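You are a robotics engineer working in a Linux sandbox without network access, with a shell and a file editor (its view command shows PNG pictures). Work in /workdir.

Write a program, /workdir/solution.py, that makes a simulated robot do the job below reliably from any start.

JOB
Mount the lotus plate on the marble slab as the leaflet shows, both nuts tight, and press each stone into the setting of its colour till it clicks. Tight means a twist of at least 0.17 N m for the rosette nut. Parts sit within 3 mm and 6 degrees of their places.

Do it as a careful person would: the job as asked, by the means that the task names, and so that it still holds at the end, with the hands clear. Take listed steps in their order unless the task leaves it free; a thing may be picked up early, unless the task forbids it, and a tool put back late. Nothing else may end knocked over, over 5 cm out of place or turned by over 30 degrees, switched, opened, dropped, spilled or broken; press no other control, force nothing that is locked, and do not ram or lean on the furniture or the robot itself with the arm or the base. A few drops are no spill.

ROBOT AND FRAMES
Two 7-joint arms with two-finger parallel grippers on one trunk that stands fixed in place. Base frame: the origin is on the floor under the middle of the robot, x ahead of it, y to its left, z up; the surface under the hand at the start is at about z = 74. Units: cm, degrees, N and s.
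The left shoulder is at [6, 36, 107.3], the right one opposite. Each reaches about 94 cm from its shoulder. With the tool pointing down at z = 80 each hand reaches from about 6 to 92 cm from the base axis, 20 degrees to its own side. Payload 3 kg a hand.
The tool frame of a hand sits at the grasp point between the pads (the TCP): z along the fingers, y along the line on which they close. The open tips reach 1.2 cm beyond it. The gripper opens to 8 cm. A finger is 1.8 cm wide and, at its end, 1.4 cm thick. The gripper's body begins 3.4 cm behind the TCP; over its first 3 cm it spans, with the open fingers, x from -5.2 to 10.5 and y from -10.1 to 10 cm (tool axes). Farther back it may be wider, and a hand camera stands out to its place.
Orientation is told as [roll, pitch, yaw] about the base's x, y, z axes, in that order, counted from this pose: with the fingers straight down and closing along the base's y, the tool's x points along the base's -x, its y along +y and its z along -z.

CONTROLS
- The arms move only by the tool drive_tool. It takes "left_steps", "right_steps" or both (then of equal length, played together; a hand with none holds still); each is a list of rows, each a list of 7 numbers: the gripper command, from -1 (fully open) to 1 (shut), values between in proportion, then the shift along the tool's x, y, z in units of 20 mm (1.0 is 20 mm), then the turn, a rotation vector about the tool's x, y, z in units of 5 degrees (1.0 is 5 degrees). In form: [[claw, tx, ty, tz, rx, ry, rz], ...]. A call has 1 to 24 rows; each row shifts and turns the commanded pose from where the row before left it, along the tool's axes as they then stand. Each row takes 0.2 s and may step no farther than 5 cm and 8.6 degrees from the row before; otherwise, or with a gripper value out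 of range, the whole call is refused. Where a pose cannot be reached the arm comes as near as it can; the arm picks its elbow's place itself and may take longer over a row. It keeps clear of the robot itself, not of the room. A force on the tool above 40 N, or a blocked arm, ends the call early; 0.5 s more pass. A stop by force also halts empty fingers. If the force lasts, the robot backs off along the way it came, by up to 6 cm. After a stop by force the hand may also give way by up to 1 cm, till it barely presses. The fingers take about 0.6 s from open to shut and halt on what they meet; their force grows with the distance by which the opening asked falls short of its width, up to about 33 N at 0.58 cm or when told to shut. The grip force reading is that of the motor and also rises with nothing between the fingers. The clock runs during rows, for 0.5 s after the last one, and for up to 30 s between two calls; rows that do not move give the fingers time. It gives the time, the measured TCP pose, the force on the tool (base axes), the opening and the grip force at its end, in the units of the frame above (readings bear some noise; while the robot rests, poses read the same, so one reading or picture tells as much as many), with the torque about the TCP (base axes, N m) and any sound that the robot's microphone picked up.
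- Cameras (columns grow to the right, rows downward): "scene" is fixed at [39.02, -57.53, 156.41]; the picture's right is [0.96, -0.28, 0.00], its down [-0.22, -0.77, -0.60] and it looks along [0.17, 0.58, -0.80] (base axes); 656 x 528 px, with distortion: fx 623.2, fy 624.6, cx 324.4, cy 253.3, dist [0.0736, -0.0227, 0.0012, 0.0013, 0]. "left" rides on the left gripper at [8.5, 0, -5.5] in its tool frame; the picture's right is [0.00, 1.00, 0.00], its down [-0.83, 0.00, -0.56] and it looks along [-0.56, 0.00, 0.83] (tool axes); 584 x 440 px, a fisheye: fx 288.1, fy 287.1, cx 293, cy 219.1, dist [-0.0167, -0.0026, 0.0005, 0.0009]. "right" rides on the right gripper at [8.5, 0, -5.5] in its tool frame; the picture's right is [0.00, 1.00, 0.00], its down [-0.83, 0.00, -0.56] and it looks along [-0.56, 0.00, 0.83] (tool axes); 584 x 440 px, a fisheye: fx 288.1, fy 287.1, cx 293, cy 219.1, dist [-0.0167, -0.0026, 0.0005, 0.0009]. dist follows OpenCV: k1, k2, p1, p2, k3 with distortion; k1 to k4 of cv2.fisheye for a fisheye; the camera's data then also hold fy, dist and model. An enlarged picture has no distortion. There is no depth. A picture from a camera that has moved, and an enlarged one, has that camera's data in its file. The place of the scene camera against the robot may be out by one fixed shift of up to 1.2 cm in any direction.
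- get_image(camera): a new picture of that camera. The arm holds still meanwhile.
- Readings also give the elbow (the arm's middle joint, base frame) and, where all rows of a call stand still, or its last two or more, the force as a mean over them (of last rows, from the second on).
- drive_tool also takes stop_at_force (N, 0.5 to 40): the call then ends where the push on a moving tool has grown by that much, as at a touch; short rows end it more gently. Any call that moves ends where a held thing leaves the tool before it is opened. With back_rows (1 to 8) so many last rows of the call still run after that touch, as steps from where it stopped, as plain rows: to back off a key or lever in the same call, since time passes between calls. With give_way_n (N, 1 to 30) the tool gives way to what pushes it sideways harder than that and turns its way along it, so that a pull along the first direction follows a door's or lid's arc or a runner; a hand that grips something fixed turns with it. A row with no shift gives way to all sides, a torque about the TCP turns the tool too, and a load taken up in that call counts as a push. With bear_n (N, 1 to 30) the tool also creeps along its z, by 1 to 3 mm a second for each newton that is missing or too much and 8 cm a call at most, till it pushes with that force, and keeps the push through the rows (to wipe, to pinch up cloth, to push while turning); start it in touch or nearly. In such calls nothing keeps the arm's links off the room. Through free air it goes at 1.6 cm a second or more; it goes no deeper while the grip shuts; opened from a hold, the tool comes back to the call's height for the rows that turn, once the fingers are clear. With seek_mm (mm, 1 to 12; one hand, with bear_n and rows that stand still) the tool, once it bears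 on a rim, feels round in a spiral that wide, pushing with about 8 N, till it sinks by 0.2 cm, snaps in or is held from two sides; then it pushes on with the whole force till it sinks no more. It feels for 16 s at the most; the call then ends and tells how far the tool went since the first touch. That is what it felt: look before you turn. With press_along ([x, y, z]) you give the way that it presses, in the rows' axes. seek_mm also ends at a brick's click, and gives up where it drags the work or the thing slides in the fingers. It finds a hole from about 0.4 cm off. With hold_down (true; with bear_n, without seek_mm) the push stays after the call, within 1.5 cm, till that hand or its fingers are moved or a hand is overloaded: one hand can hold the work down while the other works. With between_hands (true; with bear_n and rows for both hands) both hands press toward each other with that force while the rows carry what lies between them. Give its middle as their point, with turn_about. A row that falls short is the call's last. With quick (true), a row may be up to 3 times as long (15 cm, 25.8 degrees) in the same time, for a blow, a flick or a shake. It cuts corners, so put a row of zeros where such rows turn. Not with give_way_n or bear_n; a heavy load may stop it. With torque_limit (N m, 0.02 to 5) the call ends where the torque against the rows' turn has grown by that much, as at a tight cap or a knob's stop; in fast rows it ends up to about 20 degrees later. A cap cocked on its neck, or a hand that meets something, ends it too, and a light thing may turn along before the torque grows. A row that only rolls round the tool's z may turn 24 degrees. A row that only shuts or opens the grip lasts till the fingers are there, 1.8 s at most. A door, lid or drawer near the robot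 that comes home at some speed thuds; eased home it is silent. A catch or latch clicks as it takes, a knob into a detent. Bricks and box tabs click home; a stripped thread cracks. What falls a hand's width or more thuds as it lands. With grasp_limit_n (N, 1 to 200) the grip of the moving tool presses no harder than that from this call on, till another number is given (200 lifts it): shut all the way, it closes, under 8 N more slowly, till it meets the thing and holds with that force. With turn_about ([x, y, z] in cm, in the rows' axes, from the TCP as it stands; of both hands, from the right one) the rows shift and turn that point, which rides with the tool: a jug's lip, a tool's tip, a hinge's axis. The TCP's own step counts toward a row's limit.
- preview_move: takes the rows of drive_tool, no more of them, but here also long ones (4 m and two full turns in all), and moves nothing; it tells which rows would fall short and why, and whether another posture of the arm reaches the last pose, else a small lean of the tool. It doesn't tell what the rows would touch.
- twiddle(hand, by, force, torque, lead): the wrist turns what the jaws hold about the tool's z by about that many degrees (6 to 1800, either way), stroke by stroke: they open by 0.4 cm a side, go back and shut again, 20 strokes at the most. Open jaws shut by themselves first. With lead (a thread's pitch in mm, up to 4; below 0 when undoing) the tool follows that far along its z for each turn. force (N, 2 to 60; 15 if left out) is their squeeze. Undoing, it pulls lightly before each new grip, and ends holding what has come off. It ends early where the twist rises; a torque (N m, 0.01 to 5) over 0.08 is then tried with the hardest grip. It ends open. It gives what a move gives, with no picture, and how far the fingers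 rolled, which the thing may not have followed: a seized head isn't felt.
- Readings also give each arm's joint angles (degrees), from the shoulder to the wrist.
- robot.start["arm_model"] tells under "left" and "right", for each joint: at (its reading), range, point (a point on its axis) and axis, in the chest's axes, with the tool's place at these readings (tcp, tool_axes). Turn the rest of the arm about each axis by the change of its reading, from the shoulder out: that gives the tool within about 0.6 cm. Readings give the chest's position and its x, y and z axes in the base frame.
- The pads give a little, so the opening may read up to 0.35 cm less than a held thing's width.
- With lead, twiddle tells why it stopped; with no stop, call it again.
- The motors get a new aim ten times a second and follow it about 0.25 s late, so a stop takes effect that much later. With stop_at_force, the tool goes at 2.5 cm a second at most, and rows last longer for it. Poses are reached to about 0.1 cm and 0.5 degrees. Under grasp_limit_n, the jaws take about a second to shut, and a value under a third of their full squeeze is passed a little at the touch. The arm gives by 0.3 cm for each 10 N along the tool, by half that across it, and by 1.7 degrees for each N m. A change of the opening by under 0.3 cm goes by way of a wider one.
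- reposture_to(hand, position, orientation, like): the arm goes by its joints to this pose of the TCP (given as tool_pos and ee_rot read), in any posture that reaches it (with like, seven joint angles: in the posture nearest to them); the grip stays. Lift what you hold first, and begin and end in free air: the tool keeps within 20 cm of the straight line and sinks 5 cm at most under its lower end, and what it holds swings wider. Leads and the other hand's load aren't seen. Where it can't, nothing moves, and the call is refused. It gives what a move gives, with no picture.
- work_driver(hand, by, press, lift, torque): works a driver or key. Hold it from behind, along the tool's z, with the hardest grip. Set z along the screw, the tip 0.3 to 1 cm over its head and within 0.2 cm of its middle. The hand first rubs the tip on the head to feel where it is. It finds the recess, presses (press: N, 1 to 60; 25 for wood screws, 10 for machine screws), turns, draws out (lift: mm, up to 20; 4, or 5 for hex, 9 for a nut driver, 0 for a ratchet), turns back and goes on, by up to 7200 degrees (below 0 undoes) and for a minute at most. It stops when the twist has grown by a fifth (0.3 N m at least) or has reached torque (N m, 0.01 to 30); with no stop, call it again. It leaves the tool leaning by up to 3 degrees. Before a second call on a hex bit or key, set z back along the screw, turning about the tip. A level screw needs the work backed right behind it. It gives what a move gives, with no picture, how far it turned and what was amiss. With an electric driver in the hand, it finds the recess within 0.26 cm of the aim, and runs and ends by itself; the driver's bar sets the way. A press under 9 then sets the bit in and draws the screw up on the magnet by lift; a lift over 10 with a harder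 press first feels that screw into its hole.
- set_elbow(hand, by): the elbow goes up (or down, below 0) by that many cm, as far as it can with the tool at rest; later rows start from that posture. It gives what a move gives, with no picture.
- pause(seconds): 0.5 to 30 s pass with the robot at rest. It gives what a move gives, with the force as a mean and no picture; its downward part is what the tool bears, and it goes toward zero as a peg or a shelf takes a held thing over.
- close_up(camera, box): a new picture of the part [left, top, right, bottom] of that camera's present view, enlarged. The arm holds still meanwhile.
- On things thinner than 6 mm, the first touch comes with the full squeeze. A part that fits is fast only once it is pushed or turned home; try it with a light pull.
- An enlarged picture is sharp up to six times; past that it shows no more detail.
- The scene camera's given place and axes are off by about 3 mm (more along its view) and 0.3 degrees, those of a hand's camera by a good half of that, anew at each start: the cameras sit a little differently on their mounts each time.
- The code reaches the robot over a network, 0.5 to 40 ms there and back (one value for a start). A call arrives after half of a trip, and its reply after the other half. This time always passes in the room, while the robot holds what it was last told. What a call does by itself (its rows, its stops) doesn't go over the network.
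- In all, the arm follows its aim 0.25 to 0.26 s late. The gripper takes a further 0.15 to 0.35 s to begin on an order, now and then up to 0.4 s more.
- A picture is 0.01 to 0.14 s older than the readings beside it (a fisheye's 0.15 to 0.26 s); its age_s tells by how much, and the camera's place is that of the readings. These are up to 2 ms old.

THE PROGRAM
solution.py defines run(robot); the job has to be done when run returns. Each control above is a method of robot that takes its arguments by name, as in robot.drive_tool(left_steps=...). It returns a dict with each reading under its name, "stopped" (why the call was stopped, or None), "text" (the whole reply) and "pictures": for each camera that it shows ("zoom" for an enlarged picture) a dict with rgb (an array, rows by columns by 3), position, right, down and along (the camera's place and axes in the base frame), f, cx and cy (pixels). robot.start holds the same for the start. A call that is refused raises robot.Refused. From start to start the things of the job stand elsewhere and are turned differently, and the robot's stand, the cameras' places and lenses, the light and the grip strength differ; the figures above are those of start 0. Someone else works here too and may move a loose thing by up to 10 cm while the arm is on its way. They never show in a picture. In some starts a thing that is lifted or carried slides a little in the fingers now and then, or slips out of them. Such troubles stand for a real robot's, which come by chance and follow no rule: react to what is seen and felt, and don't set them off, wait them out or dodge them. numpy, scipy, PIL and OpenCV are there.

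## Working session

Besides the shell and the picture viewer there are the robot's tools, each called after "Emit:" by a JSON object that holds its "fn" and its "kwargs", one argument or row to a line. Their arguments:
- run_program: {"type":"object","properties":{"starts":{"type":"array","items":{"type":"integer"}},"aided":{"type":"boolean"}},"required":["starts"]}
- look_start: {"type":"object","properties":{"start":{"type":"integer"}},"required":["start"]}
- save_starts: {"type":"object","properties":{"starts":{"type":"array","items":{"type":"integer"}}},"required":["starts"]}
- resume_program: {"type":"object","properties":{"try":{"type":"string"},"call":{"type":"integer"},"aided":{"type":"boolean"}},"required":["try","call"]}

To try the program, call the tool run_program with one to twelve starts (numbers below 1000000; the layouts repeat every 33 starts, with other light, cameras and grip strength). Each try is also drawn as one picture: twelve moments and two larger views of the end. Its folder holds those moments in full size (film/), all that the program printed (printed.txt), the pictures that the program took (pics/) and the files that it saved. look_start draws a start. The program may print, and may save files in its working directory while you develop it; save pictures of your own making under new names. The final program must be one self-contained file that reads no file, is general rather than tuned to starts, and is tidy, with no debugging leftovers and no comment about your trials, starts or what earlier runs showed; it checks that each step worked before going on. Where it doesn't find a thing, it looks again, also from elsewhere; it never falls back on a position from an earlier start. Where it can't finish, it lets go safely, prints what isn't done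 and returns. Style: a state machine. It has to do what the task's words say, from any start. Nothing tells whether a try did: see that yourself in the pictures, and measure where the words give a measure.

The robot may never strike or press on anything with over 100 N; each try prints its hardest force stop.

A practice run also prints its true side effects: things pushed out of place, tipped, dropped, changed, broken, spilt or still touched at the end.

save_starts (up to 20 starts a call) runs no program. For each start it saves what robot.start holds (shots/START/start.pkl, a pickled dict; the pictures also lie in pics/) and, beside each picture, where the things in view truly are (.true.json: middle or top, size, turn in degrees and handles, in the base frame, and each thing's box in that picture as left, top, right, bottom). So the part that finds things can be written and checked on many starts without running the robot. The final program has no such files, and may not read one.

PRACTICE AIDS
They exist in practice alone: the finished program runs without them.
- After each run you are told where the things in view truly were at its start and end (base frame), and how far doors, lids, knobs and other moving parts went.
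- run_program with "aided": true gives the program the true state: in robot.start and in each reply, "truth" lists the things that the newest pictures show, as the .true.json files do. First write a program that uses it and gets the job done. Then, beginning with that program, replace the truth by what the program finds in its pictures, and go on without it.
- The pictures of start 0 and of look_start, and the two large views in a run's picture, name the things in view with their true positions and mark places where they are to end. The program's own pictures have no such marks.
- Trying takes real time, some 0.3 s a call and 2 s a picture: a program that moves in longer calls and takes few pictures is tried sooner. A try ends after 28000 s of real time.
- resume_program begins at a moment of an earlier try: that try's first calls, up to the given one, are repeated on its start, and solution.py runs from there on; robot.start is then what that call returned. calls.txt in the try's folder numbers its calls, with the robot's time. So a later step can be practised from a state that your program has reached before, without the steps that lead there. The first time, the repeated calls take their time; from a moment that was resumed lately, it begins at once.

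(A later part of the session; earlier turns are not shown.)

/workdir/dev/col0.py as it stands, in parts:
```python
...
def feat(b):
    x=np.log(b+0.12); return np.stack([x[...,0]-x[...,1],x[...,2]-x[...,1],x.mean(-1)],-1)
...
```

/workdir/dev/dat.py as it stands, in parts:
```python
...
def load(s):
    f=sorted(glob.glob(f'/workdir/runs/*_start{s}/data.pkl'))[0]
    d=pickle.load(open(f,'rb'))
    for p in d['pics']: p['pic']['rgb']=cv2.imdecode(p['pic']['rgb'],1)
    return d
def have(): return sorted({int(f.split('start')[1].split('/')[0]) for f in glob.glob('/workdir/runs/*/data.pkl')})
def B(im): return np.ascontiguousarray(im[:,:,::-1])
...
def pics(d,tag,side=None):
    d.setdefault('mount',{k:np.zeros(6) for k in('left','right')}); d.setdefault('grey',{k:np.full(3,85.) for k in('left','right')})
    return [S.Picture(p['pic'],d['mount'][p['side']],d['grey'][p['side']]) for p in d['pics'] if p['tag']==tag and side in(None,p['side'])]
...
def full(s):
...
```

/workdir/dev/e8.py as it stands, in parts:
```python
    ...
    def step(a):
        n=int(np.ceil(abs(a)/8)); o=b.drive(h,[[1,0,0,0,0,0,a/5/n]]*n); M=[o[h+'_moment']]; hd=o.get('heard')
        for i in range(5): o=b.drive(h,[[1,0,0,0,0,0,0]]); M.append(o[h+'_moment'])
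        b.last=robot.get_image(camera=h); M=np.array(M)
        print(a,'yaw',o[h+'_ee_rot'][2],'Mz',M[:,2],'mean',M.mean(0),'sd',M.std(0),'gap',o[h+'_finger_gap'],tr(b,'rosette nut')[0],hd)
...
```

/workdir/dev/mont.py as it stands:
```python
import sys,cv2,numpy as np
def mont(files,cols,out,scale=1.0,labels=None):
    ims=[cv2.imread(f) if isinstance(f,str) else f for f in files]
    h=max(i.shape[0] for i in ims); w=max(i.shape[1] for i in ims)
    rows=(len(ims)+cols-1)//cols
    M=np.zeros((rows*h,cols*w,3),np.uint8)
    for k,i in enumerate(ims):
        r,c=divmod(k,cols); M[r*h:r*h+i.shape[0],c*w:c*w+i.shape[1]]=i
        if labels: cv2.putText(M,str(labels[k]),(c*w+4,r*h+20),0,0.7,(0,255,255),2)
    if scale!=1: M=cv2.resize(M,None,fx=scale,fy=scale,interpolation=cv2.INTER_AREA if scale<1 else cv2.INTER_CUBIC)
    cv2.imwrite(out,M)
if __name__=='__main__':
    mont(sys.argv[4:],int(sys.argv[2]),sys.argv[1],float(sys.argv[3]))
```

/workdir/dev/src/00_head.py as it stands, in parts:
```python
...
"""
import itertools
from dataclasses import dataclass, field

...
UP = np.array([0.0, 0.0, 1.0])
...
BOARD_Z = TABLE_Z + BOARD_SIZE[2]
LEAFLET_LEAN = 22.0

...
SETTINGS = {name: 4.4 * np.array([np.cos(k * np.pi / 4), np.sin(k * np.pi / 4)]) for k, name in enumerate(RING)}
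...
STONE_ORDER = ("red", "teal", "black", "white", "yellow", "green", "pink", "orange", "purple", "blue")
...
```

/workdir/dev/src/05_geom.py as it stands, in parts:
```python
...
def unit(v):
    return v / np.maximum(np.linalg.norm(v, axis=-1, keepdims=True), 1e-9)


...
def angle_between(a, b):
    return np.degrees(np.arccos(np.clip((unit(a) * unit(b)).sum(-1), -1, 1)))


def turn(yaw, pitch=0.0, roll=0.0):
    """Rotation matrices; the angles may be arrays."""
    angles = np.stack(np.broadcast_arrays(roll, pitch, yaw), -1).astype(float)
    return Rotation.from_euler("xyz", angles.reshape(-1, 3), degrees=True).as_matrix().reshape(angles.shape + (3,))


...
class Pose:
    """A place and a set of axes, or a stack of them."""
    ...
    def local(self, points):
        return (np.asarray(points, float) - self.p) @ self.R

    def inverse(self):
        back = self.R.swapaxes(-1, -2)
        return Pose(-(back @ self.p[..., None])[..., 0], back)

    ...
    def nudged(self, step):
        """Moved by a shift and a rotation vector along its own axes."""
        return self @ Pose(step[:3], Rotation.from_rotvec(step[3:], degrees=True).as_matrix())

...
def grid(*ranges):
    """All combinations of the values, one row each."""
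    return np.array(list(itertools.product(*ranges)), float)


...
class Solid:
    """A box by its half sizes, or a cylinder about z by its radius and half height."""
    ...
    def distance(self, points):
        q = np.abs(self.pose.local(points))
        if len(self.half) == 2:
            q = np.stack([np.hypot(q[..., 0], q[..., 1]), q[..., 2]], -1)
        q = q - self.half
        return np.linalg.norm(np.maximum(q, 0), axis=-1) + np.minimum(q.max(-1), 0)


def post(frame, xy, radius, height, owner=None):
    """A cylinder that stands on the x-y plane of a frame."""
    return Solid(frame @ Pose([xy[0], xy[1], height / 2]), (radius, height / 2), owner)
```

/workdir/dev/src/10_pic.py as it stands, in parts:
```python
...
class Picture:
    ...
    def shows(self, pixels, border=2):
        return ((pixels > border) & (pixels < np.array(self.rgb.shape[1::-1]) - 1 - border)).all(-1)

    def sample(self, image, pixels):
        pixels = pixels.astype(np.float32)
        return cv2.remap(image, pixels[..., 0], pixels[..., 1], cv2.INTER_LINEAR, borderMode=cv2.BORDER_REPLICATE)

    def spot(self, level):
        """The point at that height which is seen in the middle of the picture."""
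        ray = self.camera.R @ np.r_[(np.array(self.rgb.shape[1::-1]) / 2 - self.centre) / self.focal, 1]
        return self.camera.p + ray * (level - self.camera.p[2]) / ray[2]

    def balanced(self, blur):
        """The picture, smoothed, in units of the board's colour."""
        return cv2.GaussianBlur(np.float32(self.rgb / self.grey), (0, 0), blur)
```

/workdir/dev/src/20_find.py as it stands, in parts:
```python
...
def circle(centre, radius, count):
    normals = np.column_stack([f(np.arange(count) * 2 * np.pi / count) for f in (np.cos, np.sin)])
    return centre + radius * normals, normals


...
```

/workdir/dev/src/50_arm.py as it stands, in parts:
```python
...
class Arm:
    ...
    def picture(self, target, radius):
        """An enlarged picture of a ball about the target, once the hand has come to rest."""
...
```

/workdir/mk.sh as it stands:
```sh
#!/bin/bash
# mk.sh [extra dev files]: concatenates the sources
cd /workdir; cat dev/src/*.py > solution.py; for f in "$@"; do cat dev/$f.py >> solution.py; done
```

View /workdir/view/a.png

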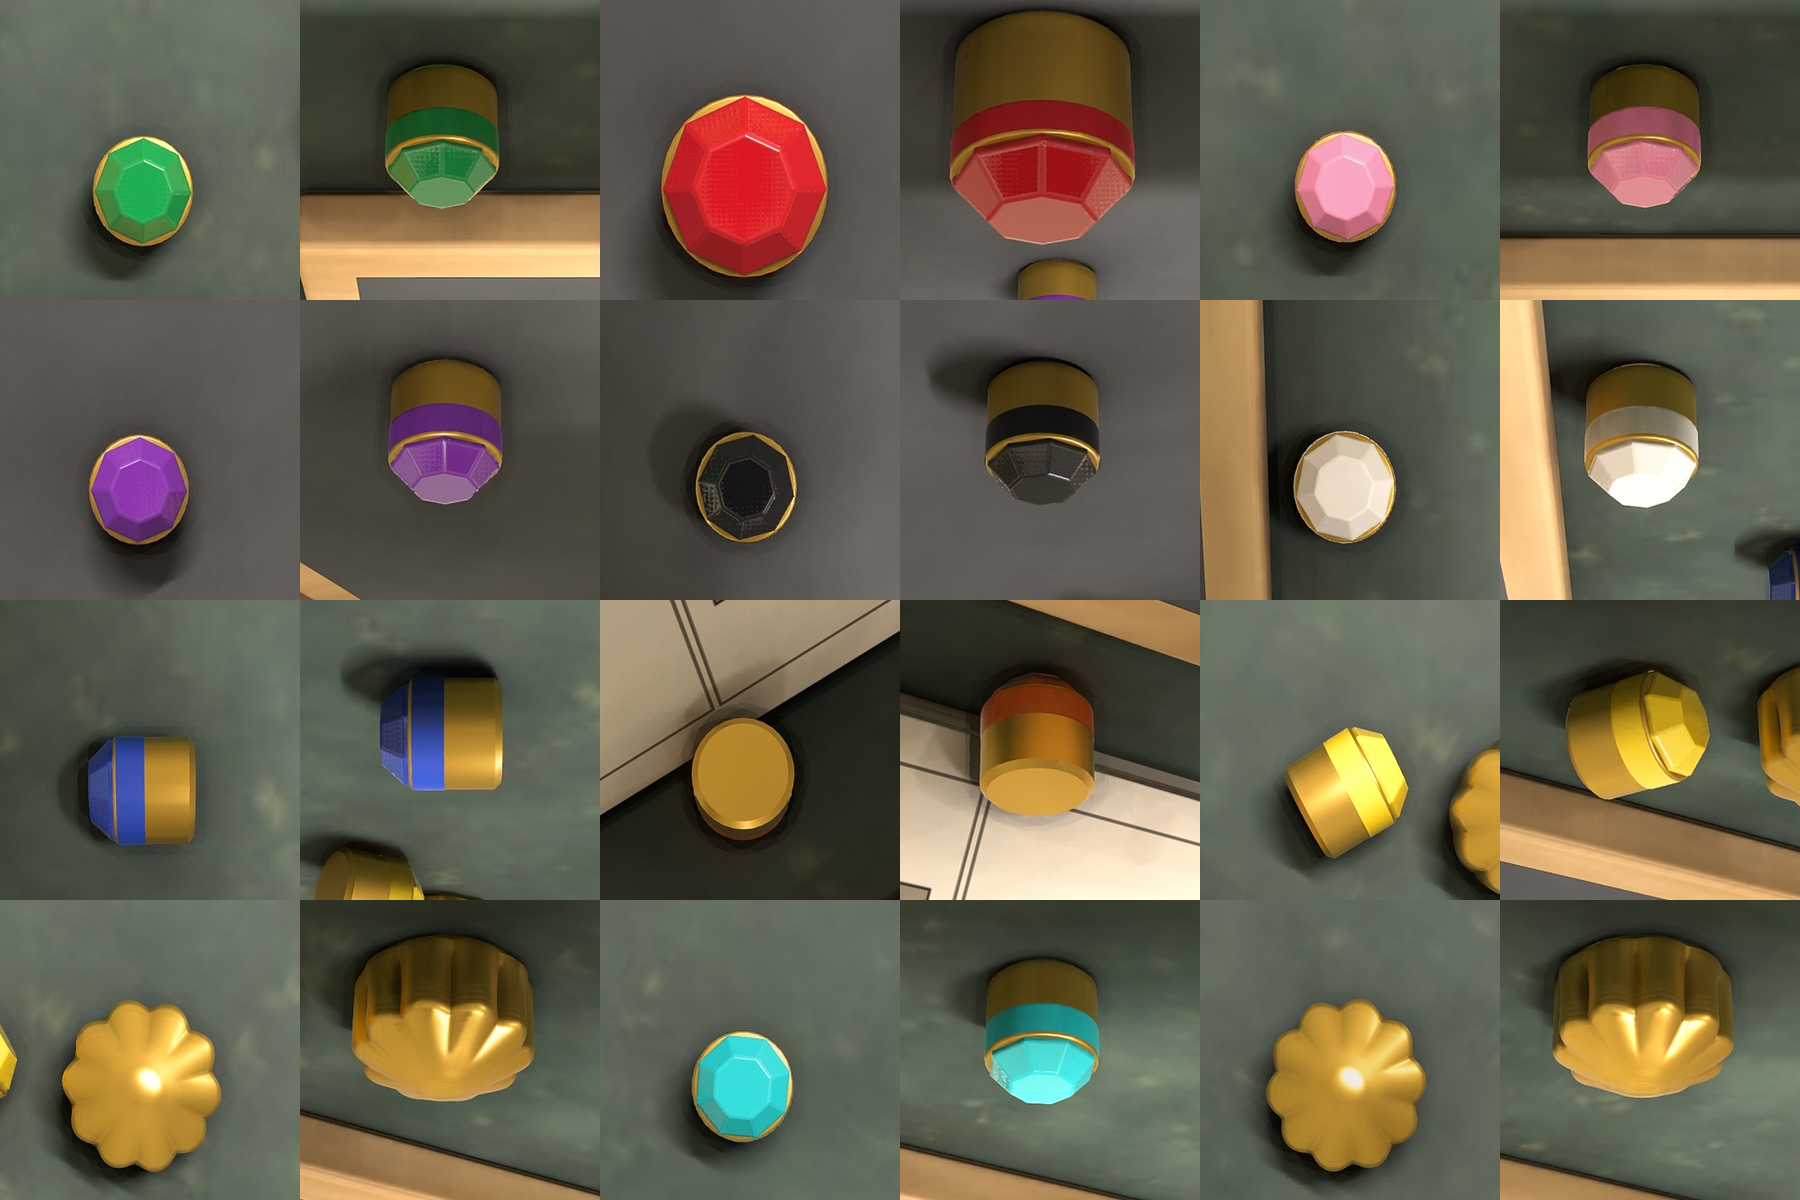

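```bash
cd /workdir/dev; cat > gmm.py <<'E'
from dat import *
rng=np.random.default_rng(0)
def em(X,K,floor=0.04,it=60):
    X=X[rng.choice(len(X),min(len(X),40000),replace=False)].astype(float)
    best=None
    for rep in range(3):
        _,lab,_=cv2.kmeans(np.float32(X*[2,2,1]),K,None,(3,20,1e-3),1,cv2.KMEANS_PP_CENTERS); r=np.eye(K)[lab[:,0]]; u=np.ones_like(r)
        for _ in range(it):
            w=r.mean(0); mu=((r*u).T@X)/(r*u).sum(0)[:,None]; L=[]; lp=[]; u=[]; 
            uu=u0 if _ else np.ones_like(r)
            for k in range(K):
                d=X-mu[k]; C=(d*(r[:,k]*uu[:,k])[:,None]).T@d/r[:,k].sum()+np.diag([floor,floor,2*floor])**2; L.append(np.linalg.cholesky(C))
                q=(np.linalg.solve(L[-1],d.T)**2).sum(0); lp.append(np.log(w[k])-np.log(np.diag(L[-1])).sum()-5.5*np.log1p(q/8)); u.append(11/(8+q))
            lp=np.array(lp).T; u=u0=np.array(u).T; m=np.logaddexp.reduce(lp,1); r=np.exp(lp-m[:,None])
        if best is None or m.mean()>best[0]: best=(m.mean(),[[w[k],*mu[k],*L[k][np.tril_indices(3)]] for k in np.argsort(-w)])
    return best[1]
def write(X,KS):
    out=['','','# ---------------------------------------------------------------------------------------------- colours','',
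    '# Clusters of each surface\'s colour, as logarithms of (red/green, blue/green, brightness) against the board\'s:',
    '# share in per cent, then in hundredths the mean and the lower triangle of the spread.','COLOURS = {']
    for k,K in KS.items():
        rows=['('+', '.join(str(max(1,int(round(v*100))) if i==0 else int(round(v*100))) for i,v in enumerate(r))+')' for r in em(X[k],K)]
        pre=f'    "{k}": ['
        out.append(pre+(',\n'+' '*len(pre)).join(', '.join(rows[i:i+2]) for i in range(0,len(rows),2))+'],')
    out.append('}')
    open('/workdir/dev/src/27_colours.py','w').write('\n'.join(out)+'\n')
KS=dict(ground=8,brass=4,**{k:2 for k in S.STONE_ORDER})
if __name__=='__main__':
    X=pickle.load(open('cache/X0.pkl','rb')); write(X,KS)
E
time python3 gmm.py; cat src/27_colours.py
cat > v1.py <<'E'
from dat import *
d=full(66)
mont([B(p.rgb) for p in pics(d,'survey')],3,'../view/a.png')
E
python3 v1.py
```

```text
# ---------------------------------------------------------------------------------------------- colours

# Clusters of each surface's colour, as logarithms of (red/green, blue/green, brightness) against the board's:
# share in per cent, then in hundredths the mean and the lower triangle of the spread.
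COLOURS = {
    "ground": [(46, 0, -2, 2, 5, 0, 6, -2, 8, 19), (28, -11, -9, 12, 5, 1, 5, 0, 6, 19),
               (13, 4, -6, 90, 5, -2, 6, -7, 13, 21), (7, 21, -36, 49, 5, -2, 7, -6, 9, 26),
               (4, -9, -17, -39, 6, -1, 6, -4, 5, 21), (2, 1, -9, -54, 5, 0, 6, -2, 5, 27),
               (1, 20, -36, -55, 8, -1, 9, 2, 10, 34), (1, -4, -23, -99, 7, -2, 7, -6, 8, 27)],
    "brass": [(46, 24, -90, 36, 5, -3, 7, -5, 3, 21), (43, 21, -87, -47, 6, 0, 10, 3, 5, 19),
              (7, 9, -32, 1, 10, -13, 17, -23, -1, 90), (3, 37, -115, -21, 5, -3, 9, 1, 0, 22)],
    "red": [(61, 146, 11, -19, 26, 11, 8, -7, 2, 22), (39, 92, -4, 25, 26, 4, 6, -16, 2, 19)],
    "teal": [(98, -115, -1, 38, 29, -1, 5, 4, 9, 25), (2, -6, -37, 54, 20, -16, 8, -1, 15, 28)],
    "black": [(92, 2, -3, -48, 6, -1, 8, 6, -11, 40), (8, 18, -41, -28, 7, -4, 16, 4, -20, 24)],
    "white": [(92, 4, -6, 94, 5, -2, 7, -2, 7, 19), (8, 5, -15, 22, 6, -7, 9, 3, -3, 13)],
    "yellow": [(81, 18, -126, 36, 5, -6, 28, -8, 12, 26), (19, 19, -209, 15, 4, -6, 32, -4, 17, 15)],
    "green": [(71, -119, -60, -10, 27, 3, 5, -3, 5, 27), (29, -55, -50, 16, 23, 0, 11, 4, 8, 19)],
    "pink": [(88, 50, 15, 68, 9, 0, 6, -5, 3, 16), (12, 52, 7, 6, 9, 13, 12, -10, -4, 20)],
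    "orange": [(69, 72, -85, 18, 6, -6, 13, -5, -5, 27), (31, 55, -56, 49, 10, -6, 15, -5, 5, 14)],
    "purple": [(75, 67, 89, 19, 11, 12, 8, 5, 6, 28), (25, 41, 52, 42, 11, 14, 13, -3, 4, 18)],
    "blue": [(85, -36, 76, -1, 15, -8, 7, 3, 7, 27), (15, -9, 44, 37, 10, -18, 14, -3, -4, 23)],
}
real	0m21.172s
user	0m39.601s
sys	0m0.185s
```

View /workdir/view/a.png

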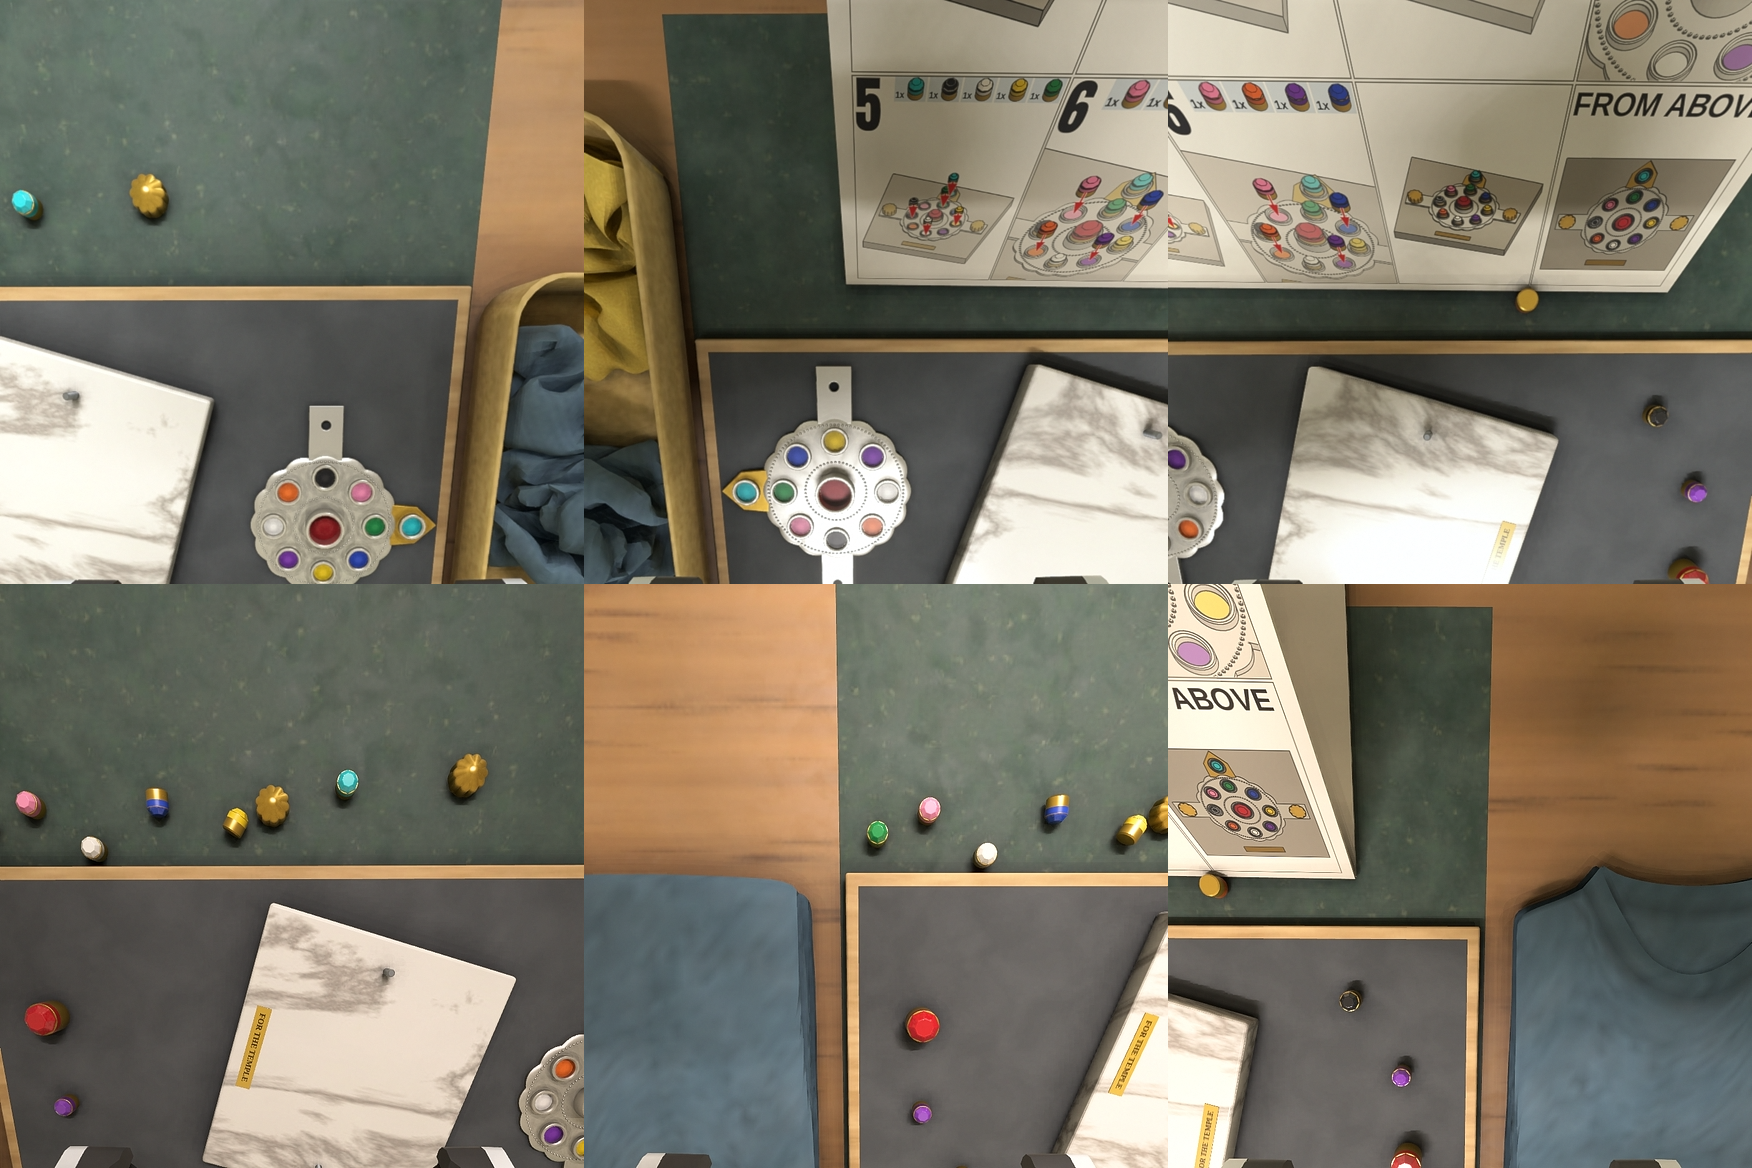

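```bash
cd /workdir/dev; python3 - <<'E'
import re
p='src/05_geom.py'; s=open(p).read()
s=s.replace('''        return self @ Pose(step[:3], Rotation.from_rotvec(step[3:], degrees=True).as_matrix())''','''        step = np.array(step, float)
        return self @ Pose(step[..., :3], Rotation.from_rotvec(step[..., 3:], degrees=True).as_matrix())''')
s=s.replace('''        return np.linalg.norm(np.maximum(q, 0), axis=-1) + np.minimum(q.max(-1), 0)
''','''        return np.linalg.norm(np.maximum(q, 0), axis=-1) + np.minimum(q.max(-1), 0)

    def outline(self):
        """Points whose hull is the solid."""
        if len(self.half) == 3:
            return self.pose(grid(*[(-half, half) for half in self.half]))
        return self.pose([[*xy, z] for xy in circle((0, 0), self.half[0], 16)[0] for z in (-self.half[1], self.half[1])])
''')
open(p,'w').write(s)
p='src/00_head.py'; s=open(p).read()
s=s.replace('LEAFLET_LEAN = 22.0','LEAFLET_LEAN = 20.0').replace('import itertools\n','import functools\nimport itertools\n')
open(p,'w').write(s)
p='src/10_pic.py'; s=open(p).read()
s=s.replace('''    def spot(self, level):
        """The point at that height which is seen in the middle of the picture."""
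        ray = self.camera.R @ np.r_[(np.array(self.rgb.shape[1::-1]) / 2 - self.centre) / self.focal, 1]
        return self.camera.p + ray * (level - self.camera.p[2]) / ray[2]
''','''    def spot(self, level, pixel=None):
        """The point at that height which is seen at the pixel, or else in the middle of the picture."""
        pixel = np.array(self.rgb.shape[1::-1]) / 2 if pixel is None else pixel
        ray = self.camera.R @ np.r_[(pixel - self.centre) / self.focal, 1]
        return self.camera.p + ray * (level - self.camera.p[2]) / ray[2]

    def covered(self, hulls):
        """The pixels that show any of these convex hulls of points."""
        mask, camera = np.zeros(self.rgb.shape[:2], np.uint8), self.camera
        for points in hulls:
            if camera.local(points)[:, 2].min() > 0.5:
                cv2.fillConvexPoly(mask, cv2.convexHull(np.round(self.pixels(points, camera)).astype(np.int32)), 1)
        return mask > 0
''')
open(p,'w').write(s)
E
cat > src/28_evidence.py <<'E'
SURFACES = [name for name in COLOURS if name != "ground"]
COLOUR_STEP, COLOUR_LOW, COLOUR_CELLS = 0.05, np.array([-2.2, -2.8, -2.0]), np.array([88, 88, 72])


@functools.cache
def colour_odds():
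    """For each cell of colour and each surface: how much likelier that surface is than anything else, as a logarithm."""
    colours = np.float32(np.indices(COLOUR_CELLS).reshape(3, -1).T * COLOUR_STEP + COLOUR_LOW)
    density = {name: 1e-5 for name in COLOURS}
    for name, clusters in COLOURS.items():
        for share, *numbers in np.array(clusters) / 100:
            spread = np.zeros((3, 3))
            spread[np.tril_indices(3)] = numbers[3:]
            distance = (((colours - numbers[:3]) @ np.linalg.inv(spread).T) ** 2).sum(-1)
            density[name] = density[name] + share / np.linalg.det(spread) * (1 + distance / 8) ** -5.5
    anything = density["ground"] + 0.03 * sum(density[name] for name in SURFACES) + 0.01
    return np.float32([np.clip(np.log(density[name] / anything), -3, 3) for name in SURFACES])


class Clues:
    """What each pixel of a picture says for or against each surface."""

    def __init__(self, picture, pale=(), muted=()):
        """White counts for nothing before the `pale` hulls, and no colour does before the `muted` ones."""
        self.picture, self.camera = picture, picture.camera
        red, green, blue = np.moveaxis(np.log(picture.balanced(0.8) + 0.12), -1, 0)
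        colours = np.stack([red - green, blue - green, (red + green + blue) / 3], -1)
        cells = np.clip(np.round((colours - COLOUR_LOW) / COLOUR_STEP).astype(int), 0, COLOUR_CELLS - 1)
        self.odds = dict(zip(SURFACES, colour_odds()[:, np.ravel_multi_index(np.moveaxis(cells, -1, 0), COLOUR_CELLS)]))
        self.layers = {}
        self.mute(pale, ["white"])
        self.mute(muted)

    def mute(self, hulls, surfaces=SURFACES):
        covered = self.picture.covered(hulls)
        for name in surfaces:
            self.odds[name][covered] = np.minimum(self.odds[name][covered], 0)
        self.layers = {}

    def scale(self, point):
        """Pixels to the cm at that point."""
        return self.picture.focal[0] / max(self.camera.local(point)[2], 1.0)

    def layer(self, kind, blur):
        """The odds of brass, of this kind's gem and of a nut's hole, as one image."""
        if (kind, blur) not in self.layers:
            hole = np.maximum(self.odds["black"], self.odds["brass"] - 1.5)
            image = np.dstack([self.odds["brass"], self.odds.get(kind, hole), hole])
            self.layers[kind, blur] = cv2.GaussianBlur(image, (0, 0), blur)
        return self.layers[kind, blur]
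E
cat > src/30_shape.py <<'E'


# ---------------------------------------------------------------------------------------------- nuts and stones

BRASS, GEM, HOLE = range(3)


class Shape:
    """A body of revolution about z, its origin halfway up; the profile lists (height, radius, surface up to there)."""

    def __init__(self, profile, grip_top):
        self.profile = profile
        self.height, self.radius = np.array([row[:2] for row in profile]).max(0)
        self.grip_top = grip_top        # the wall that can be gripped ends at this height
        self.rough, self.fine = self.samples(0.36 * self.radius), self.samples(0.11 * self.radius)
        self.hull = np.array([[*xy, h - self.height / 2] for h, r, _ in profile for xy in circle((0, 0), r, 12)[0]])

    def samples(self, spacing):
        """Points on the surface, their normals scaled by their area, and what surface each is."""
        points, patches, surfaces = [], [], []
        for (h0, r0, _), (h1, r1, surface) in zip([(0, 0, None)] + self.profile, self.profile):
            rings = int(np.hypot(h1 - h0, r1 - r0) / spacing) + 1
            for share in (np.arange(rings) + 0.5) / rings:
                h, r = h0 + share * (h1 - h0), r0 + share * (r1 - r0)
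                count = max(int(2 * np.pi * r / spacing / 1.3), 5)
                xy, out = circle((0, 0), r, count)
                points.append(np.c_[xy, np.full(count, h - self.height / 2)])
                patches.append(np.c_[out * (h1 - h0), np.full(count, r0 - r1)] * 2 * np.pi * r / rings / count)
                surfaces += [surface] * count
        return np.vstack(points), np.vstack(patches), np.array(surfaces)

    def depth(self, axis):
        """How far the body reaches below its origin when its axis points that way."""
        rise = np.asarray(axis)[..., 2:]
        h, r = np.array([row[:2] for row in self.profile]).T
        return (r * np.sqrt(np.maximum(1 - rise ** 2, 0)) - (h - self.height / 2) * rise).max(-1)


def stone_shape(radius, band, ring, height):
    return Shape([(0, radius - 0.1, BRASS), (0.1, radius, BRASS), (band, radius, BRASS), (ring, radius, GEM),
                  (ring + 0.06, 0.92 * radius, BRASS), (height, 0.53 * radius, GEM), (height, 0, GEM)], ring)


SHAPES = {name: stone_shape(0.8, 0.8, 1.24, 1.7) for name in STONE_ORDER}
SHAPES["red"] = stone_shape(1.3, 1.6, 2.04, 2.7)
SHAPES["nut"] = Shape([(0, 0.33, HOLE), (0, 1.15, BRASS), (0.1, 1.24, BRASS), (1.15, 1.24, BRASS),
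                       (1.3, 1.1, BRASS), (1.8, 0.12, BRASS), (1.8, 0, BRASS)], 1.2)
POSTURES = np.vstack([turn(np.arange(0, 360, step), tilt) for tilt, step in
                      ((0, 360), (30, 45), (60, 30), (90, 20), (120, 30), (150, 45), (180, 360))])


def likeness(kind, poses, views, rough=False):
    """How well a part at each of the poses explains the views: about 3 at best, 0 or less for nothing there."""
    shape = SHAPES[kind]
    points, patches, surfaces = shape.rough if rough else shape.fine
    placed, total = poses(points), 0
    for view, distance in views:
        sight = poses.inverse()(view.camera.p[None]) - points
        area = np.maximum((sight * patches).sum(-1), 0) * distance ** 2 / np.linalg.norm(sight, axis=-1) ** 3
        blur = max(round((0.1 if rough else 0.035) * shape.radius * view.picture.focal[0] / distance), 1)
        pixels = view.picture.pixels(placed, view.camera).reshape(-1, len(points), 2)
        odds = view.picture.sample(view.layer(kind, blur), pixels)[:, np.arange(len(points)), surfaces]
        total = total + (odds * view.picture.shows(pixels, 0) * area).sum(-1)
    return total / len(views)


def climb(score, pose, steps):
    """The pose near this one with the best score; each row of `steps` is a first nudge to try."""
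    steps = np.array(steps, float)
    simplex = np.vstack([np.zeros(len(steps)), np.eye(len(steps))])
    best = minimize(lambda x: -score(pose.nudged(x @ steps)), simplex[0], method="Nelder-Mead",
                    options=dict(initial_simplex=simplex, xatol=0.03, fatol=1e-3, maxfev=300))
    return pose.nudged(best.x @ steps), -best.fun


FREE_STEPS = np.diag([0.2, 0.2, 0.2, 12, 12, 0])[:5]


def fit_part(kind, spots, clues, floor):
    """The pose and likeness of a part of this kind that rests on `floor` near one of the spots."""
    shape = SHAPES[kind]
    views = [(view, np.linalg.norm(view.camera.p - spots[0])) for view in clues]
    places = np.vstack([spot + grid(*[np.linspace(-0.8, 0.8, 5) * shape.radius] * 2, [0]) for spot in spots])
    places[:, 2] = floor(places)
    poses = Pose((places[:, None] + shape.depth(POSTURES[..., 2])[:, None] * UP).reshape(-1, 3), np.tile(POSTURES, (len(places), 1, 1)))
    scores = likeness(kind, poses, views, rough=True)

    def score(pose, rough=False):
        afloat = pose.p[2] - shape.depth(pose.axis) - floor(pose.p)
        return likeness(kind, pose, views, rough)[0] - 0.5 * afloat ** 2

    starts = []
    while len(starts) < 3:
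        pose = poses[scores.argmax()]
        scores[angle_between(poses.axis, pose.axis) < 50] = -np.inf
        starts.append(climb(lambda pose: score(pose, True), pose, FREE_STEPS)[0])
    return climb(score, max(starts, key=score), 0.5 * FREE_STEPS)
E
cat > t5.py <<'E'
from dat import *
import time
def floor_of(d):
    def f(p):
        q=np.abs(d['board'].local(p)); return np.where((q[...,0]<16)&(q[...,1]<32),75.2,74.)
    return f
def hulls(d):
    slab=S.Solid(d['slab']@Pose([0,0,-1.1]),(11.4,10.2,1.2)).outline()
    leaf=[(d['leaflet']@Pose(R=turn(0,20)))(S.grid([0],[y,y+7.2],[z,z+7])) for y in np.arange(-21.6,21,7.2) for z in(-0.2,6.8,13.8,20.8)]
    pl=[S.post(d['plate'],(0,0),6.4,0.8).outline(),S.Solid(d['plate'],(10.6,1.6,0.3)).outline(),S.post(d['plate'],(0,7.8),2.2,0.8).outline()]
    return [slab]+leaf+pl,[]
if __name__=='__main__':
  for s in map(int,sys.argv[1:]):
    d=full(s); out=[]; t0=time.time()
    for k,t,P in d['parts']:
        C=[S.Clues(p,*hulls(d)) for p in P]; c=np.array(t['centre'])
        pose,sc=S.fit_part(k,[c+np.random.uniform(-.4,.4,3)],C,floor_of(d))
        tilt=S.angle_between(pose.axis,UP); e=pose.p-c; out.append((pose.p,pose.R))
        if np.abs(e).max()>0.16 or abs(tilt-t['tilt'])>5: print(s,k,e,round(tilt),t['tilt'],round(sc,2))
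    pickle.dump(out,open(f'cache/fit{s}.pkl','wb')); print(s,'time',round(time.time()-t0))
E
../mk.sh; export OMP_NUM_THREADS=1 OPENBLAS_NUM_THREADS=1; (python3 t5.py 66 70 71 72 73 76 > /tmp/a.txt 2>&1 &  python3 t5.py 77 82 87 89 97 98 > /tmp/b.txt 2>&1; wait); cat /tmp/a.txt /tmp/b.txt
```

```text
66 nut [-0.04 -0.1  -0.05] 5 0 12.58
66 time 10
70 nut [ 0.17 -0.17 -0.05] 41 35 14.46
70 time 10
71 nut [-0.19  0.03  0.46] 29 151 15.4
71 time 10
72 nut [-0.08 -0.1   0.21] 29 0 13.87
72 time 10
73 time 10
76 nut [ 0.09  0.04 -0.03] 9 0 11.77
76 time 10
77 black [-0.04  0.12 -0.02] 174 180 5.96
77 time 11
82 time 10
87 time 10
89 time 10
97 time 9
98 nut [ 0.19  0.01 -0.07] 44 47 13.08
98 time 10
```

```bash
cd /workdir/dev; cat > v2.py <<'E'
from dat import *
def overlay(p,k,pose,half=130):
    im=B(p.rgb).copy(); sh=S.SHAPES[k]
    pts=np.array([[*xy, h - sh.height / 2] for h, r, _ in sh.profile for xy in S.circle((0, 0), r, 48)[0]])
    px=p.pixels(pose(pts)); cv2.polylines(im,[cv2.convexHull(np.int32(px*16))],True,(255,0,255),1,cv2.LINE_AA,4)
    a=p.pixels(pose([[0,0,sh.height/2]]))[0]; cv2.circle(im,tuple(np.int32(a)),3,(0,0,255),-1)
    c=np.clip(np.int32(p.pixels(pose.p)),half,584-half); return im[c[1]-half:c[1]+half,c[0]-half:c[0]+half]
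if __name__=='__main__':
    ims=[];L=[]
    for s in (70,71,72,76,98,66):
        d=full(s); F=pickle.load(open(f'cache/fit{s}.pkl','rb'))
        for (k,t,P),f in zip(d['parts'],F):
            if k=='nut':
                for p in P: ims.append(overlay(p,k,Pose(*f))); L.append(f"{s} {t['tilt']}")
    mont(ims,6,'../view/a.png',1.15,L)
E
python3 v2.py
```

```text
(no output)
```

View /workdir/view/a.png

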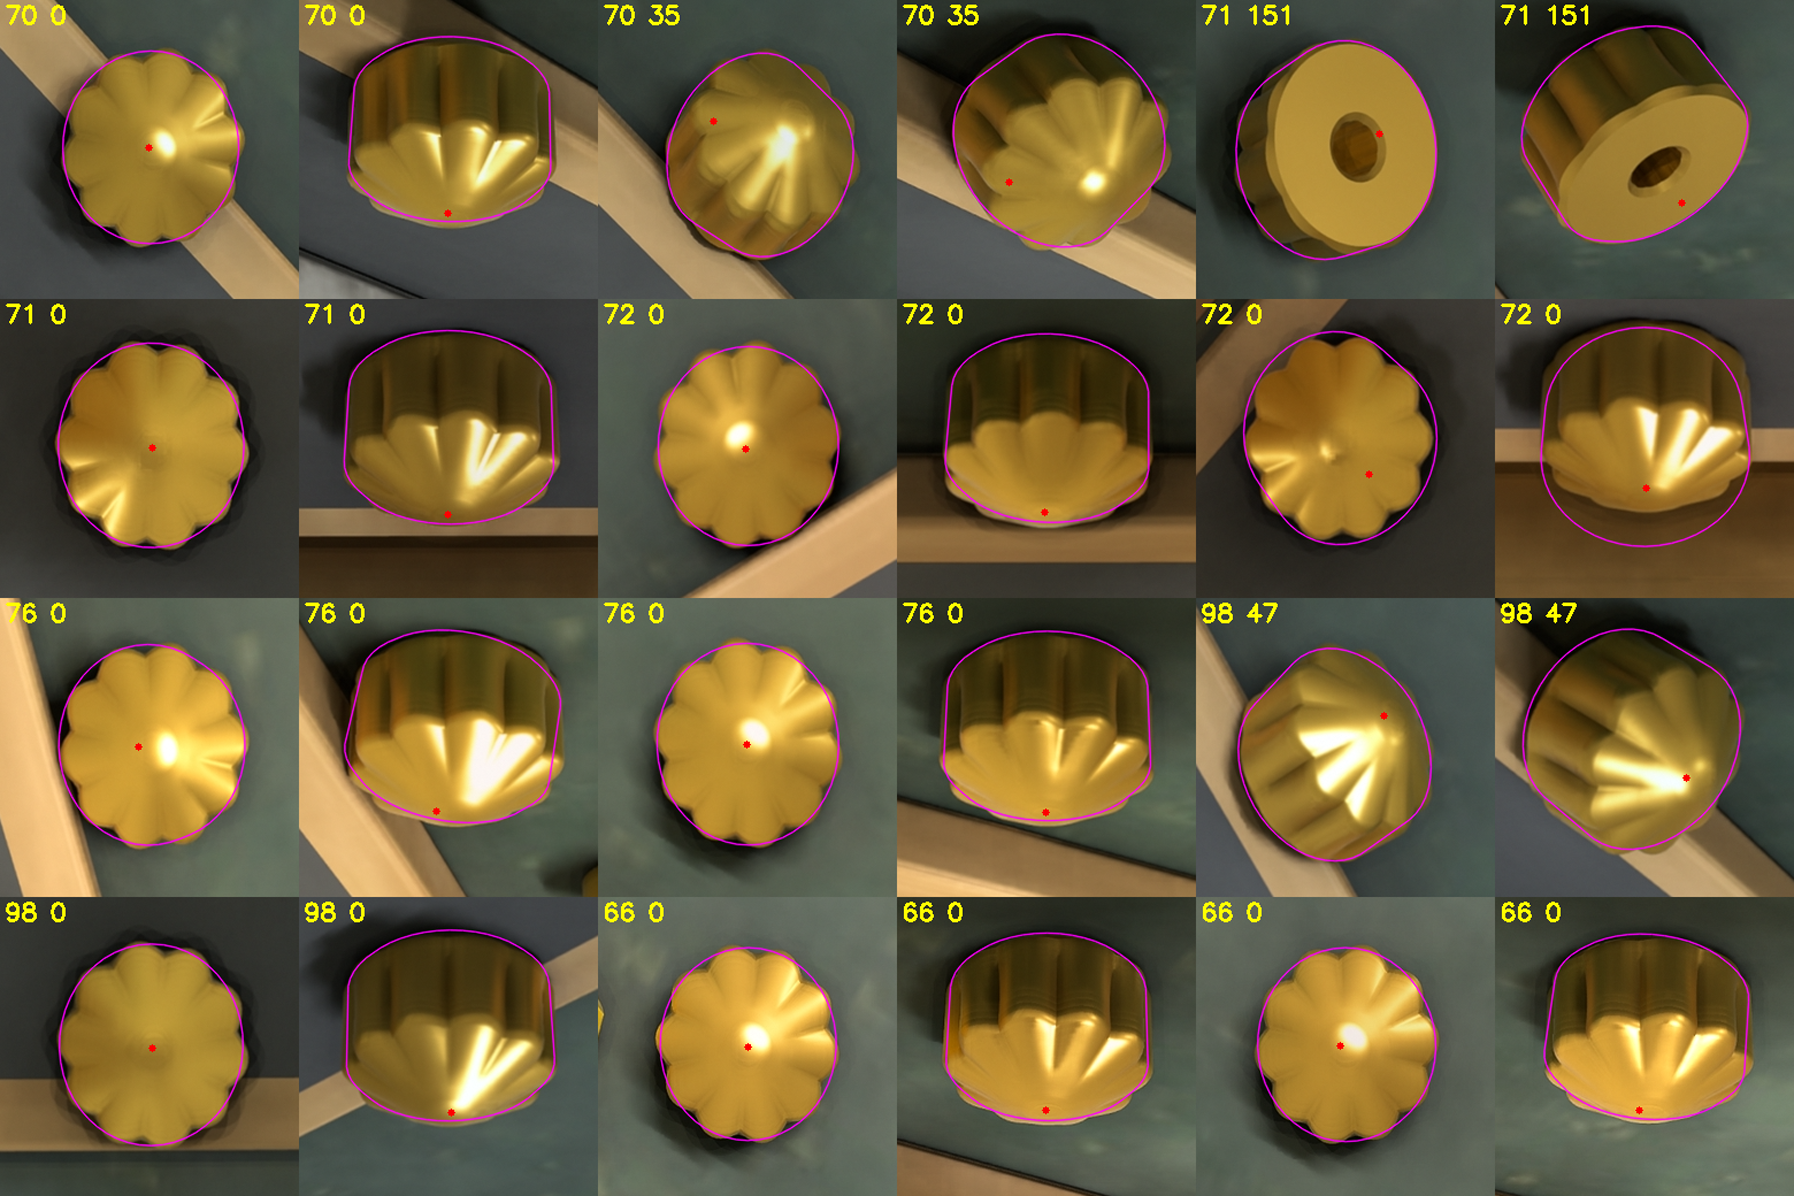

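```bash
cd /workdir/dev; python3 - <<'E'
p='src/28_evidence.py'; s=open(p).read()
s=s[:s.index('    def layer(')]+'''    def layer(self, kind, blur):
        """The odds of brass and of this kind's gem as one image; for a nut, brass and the grain of the picture."""
        if (kind, blur) not in self.layers:
            others = [self.odds[kind]] if kind != "nut" else self.grain
            self.layers[kind, blur] = cv2.GaussianBlur(np.dstack([self.odds["brass"], *others]), (0, 0), blur)
        return self.layers[kind, blur]

    @functools.cached_property
    def grain(self):
        """How marked the slope of brightness is, and its doubled direction as cosine and sine."""
        down, right = np.gradient(np.log(self.picture.balanced(1.5)[..., :2].mean(-1) + 0.12))
        steep = right ** 2 + down ** 2
        return [part / (steep + 0.006 ** 2) for part in (steep, right ** 2 - down ** 2, 2 * right * down)]
'''
open(p,'w').write(s)
p='src/30_shape.py'; s=open(p).read()
s=s.replace('BRASS, GEM, HOLE = range(3)','BRASS, GEM, FLUTES, HOLE = range(4)')
s=s.replace('''SHAPES["nut"] = Shape([(0, 0.33, HOLE), (0, 1.15, BRASS), (0.1, 1.24, BRASS), (1.15, 1.24, BRASS),
                       (1.3, 1.1, BRASS), (1.8, 0.12, BRASS), (1.8, 0, BRASS)], 1.2)''','''SHAPES["nut"] = Shape([(0, 0.42, HOLE), (0, 1.17, BRASS), (0.07, 1.24, FLUTES), (1.25, 1.24, FLUTES),
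                       (1.38, 1.12, FLUTES), (1.8, 0.15, FLUTES), (1.8, 0, FLUTES)], 1.2)''')
s=s.replace('''        odds = view.picture.sample(view.layer(kind, blur), pixels)[:, np.arange(len(points)), surfaces]
''','''        layers = np.moveaxis(view.picture.sample(view.layer(kind, blur), pixels), -1, 0)
        odds = np.where(surfaces == GEM, layers[1], layers[0])
        if kind == "nut":
            meridians = unit(np.cross(patches, np.cross(UP, points)))
            u, v = np.moveaxis(unit(view.picture.pixels(poses(points + 0.05 * meridians), view.camera) - pixels), -1, 0)
            fluted = layers[2] * (v * v - u * u) - layers[3] * 2 * u * v
            odds = odds + 2 * np.choose(surfaces, [0.6 - 2 * layers[1], 0, fluted, 3 * layers[1] - 2])
''')
open(p,'w').write(s)
E
cat > col1.py <<'E'
from dat import *
import col0, gmm
from col0 import feat, rng
from t5 import hulls
def collect(d,poses,X):
    for (kind,t,P),pose in zip(d['parts'],poses):
        if pose is None: continue
        sh=S.SHAPES[kind]; pts,pat,sur=sh.fine
        for p in P:
            v=unit(pose.local(p.camera.p)-pts); w=(pat*v).sum(1); c=w/np.linalg.norm(pat,axis=1)
            ok=c>0.35
            if kind!='nut':
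                h=pts[:,2]+sh.height/2; ok&=(np.abs(h-sh.profile[2][0])>0.07)&(np.abs(h-sh.grip_top-0.03)>0.11)
            px=p.pixels(pose(pts)); f=feat(p.sample(p.balanced(0.8),px[:,None])[:,0])
            for name,m in(('brass',sur!=S.GEM),(kind,sur==S.GEM)):
                i=np.flatnonzero(ok&m)
                if len(i): X.setdefault(name,[]).append(f[rng.choice(i,int(w[i].sum()*120)+1,p=w[i]/w[i].sum())])
def background(d,X):
    b=d['board'].p; things=[(np.array(t['centre']),np.hypot(S.SHAPES[k].radius,S.SHAPES[k].height/2)+0.2) for k,t,_ in d['parts']]
    things+=[(d['plate']([*xy,0.8]),1.9 if k in('red','teal') else 1.1) for k,xy in S.SETTINGS.items()]+[(d['plate']([0,9,0.2]),1.5)]
    things+=[(d['slab']([x,-8.35,0]),1.2) for x in np.linspace(-3.3,3.3,8)]
    for tag,n in(('survey',2500),('part',900),('slab',500),('plate',700)):
        for p in pics(d,tag):
            px=rng.uniform(0,583,(n,2)); px=px[px[:,1]<540]
            if tag=='part': px=np.vstack([px,rng.normal((292,310),75,(n,2)).clip(0,583)])
            ray=unit(np.c_[(px-p.centre)/p.focal,np.ones(len(px))]@p.camera.R.T); o=p.camera.p
            g=o+ray*((75.2-o[2])/ray[:,2:]); ok=(g[:,1]-b[1]<32.3)&(g[:,1]-b[1]>-45)&(g[:,0]>38)&(g[:,0]<d['leaflet'].p[0]+0.8)
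            for c,r in things: ok&=np.linalg.norm(np.cross(c-o,ray),axis=1)>r
            pale=p.covered(hulls(d)[0])[tuple(np.int32(px[:,::-1]).T)]; ok&=~pale|(rng.random(len(ok))<0.12)
            if ok.any():
                f=feat(p.sample(p.balanced(0.8),px[ok,None])[:,0]); warm=f[:,1]<-0.3
                X.setdefault('ground',[]).append(np.vstack([f,f[warm],f[warm&(f[:,2]<0)],f[warm&(f[:,2]<0)]]))
X={}
for s in have():
    d=full(s)
    if s>=66:
        F=[Pose(*f) for f in pickle.load(open(f'cache/fit{s}.pkl','rb'))]
        collect(d,[f if np.abs(f.p-t['centre']).max()<0.2 else None for f,(k,t,_) in zip(F,d['parts'])],X)
    if s not in(49,62,82): background(d,X)
X={k:np.vstack(v) for k,v in X.items()}; pickle.dump(X,open('cache/X1.pkl','wb'))
gmm.write(X,dict(gmm.KS,ground=10))
E
../mk.sh; python3 col1.py; head -16 src/27_colours.py | tail -10; ../mk.sh
cat > both.sh <<'E'
#!/bin/bash
export OMP_NUM_THREADS=1 OPENBLAS_NUM_THREADS=1; cd /workdir/dev
(python3 $1 66 70 71 72 73 76 $2 > /tmp/a.txt 2>&1 &  python3 $1 77 82 87 89 97 98 $3 > /tmp/b.txt 2>&1; wait); cat /tmp/a.txt /tmp/b.txt
E
chmod +x both.sh; ./both.sh t5.py | grep -v time; python3 v2.py
```

```text
COLOURS = {
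    "ground": [(45, 0, -2, 1, 5, 0, 6, -2, 8, 19), (28, -11, -10, 11, 5, 0, 5, 0, 7, 19),
               (15, 22, -36, 50, 5, -1, 7, -7, 7, 22), (4, 23, -37, -12, 6, -1, 7, 2, 4, 28),
               (4, -8, -18, -42, 6, -1, 6, -6, 7, 23), (1, 4, -7, 88, 5, -2, 6, -8, 13, 21),
               (1, -18, 7, 3, 4, 0, 5, -1, 8, 23), (1, 0, -9, -51, 6, 1, 6, -1, 4, 21),
               (1, 5, -31, -98, 13, -13, 11, 6, 1, 21), (1, 18, -36, -129, 17, -3, 7, -7, -7, 18)],
    "brass": [(50, 24, -89, 34, 5, -3, 8, -6, 4, 22), (38, 21, -87, -47, 6, 0, 10, 3, 4, 20),
              (9, 28, -90, -28, 11, -25, 17, 8, 5, 33), (3, 6, -33, 100, 7, -15, 21, -8, 10, 17)],
    "red": [(57, 151, 13, -21, 25, 9, 7, -6, 2, 21), (43, 97, -3, 23, 26, 4, 6, -16, 2, 19)],
    "teal": [(77, -121, 0, 40, 25, -1, 5, 4, 7, 20), (23, -85, -4, 23, 21, 0, 5, 29, 6, 26)],
66 nut [-0.03 -0.09 -0.06] 6 0 15.32
66 nut [-0.05 -0.07 -0.04] 5 0 14.86
70 nut [-0.05 -0.01 -0.08] 6 0 15.19
71 nut [ 0.06  0.08 -0.01] 6 0 16.12
72 nut [-0.11  0.03 -0.08] 7 0 14.61
72 nut [-0.11  0.04  0.15] 8 0 16.58
73 nut [ 0.1   0.02 -0.04] 6 0 15.26
73 nut [ 0.13  0.02 -0.05] 6 0 14.9
76 nut [ 0.05  0.05 -0.03] 6 0 14.03
76 nut [ 0.    0.03 -0.04] 6 0 14.97
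77 nut [ 0.    0.07 -0.06] 8 0 15.25
77 nut [-0.03  0.06 -0.04] 8 0 15.38
82 nut [-0.02  0.04  0.02] 6 0 15.21
82 nut [-0.08  0.03  0.02] 6 0 14.8
82 white [-0.14  0.01  0.16] 1 0 6.21
87 nut [-0.01 -0.09 -0.05] 5 0 14.17
87 nut [ 0.01 -0.06 -0.03] 6 0 14.02
89 nut [-0.01  0.05 -0.06] 7 0 13.96
89 nut [ 0.02  0.04 -0.07] 6 0 13.56
97 nut [-0.03  0.13 -0.1 ] 7 0 15.89
98 nut [ 0.15  0.07 -0.09] 53 47 18.61
98 nut [ 0.08  0.04 -0.03] 7 0 14.93
```

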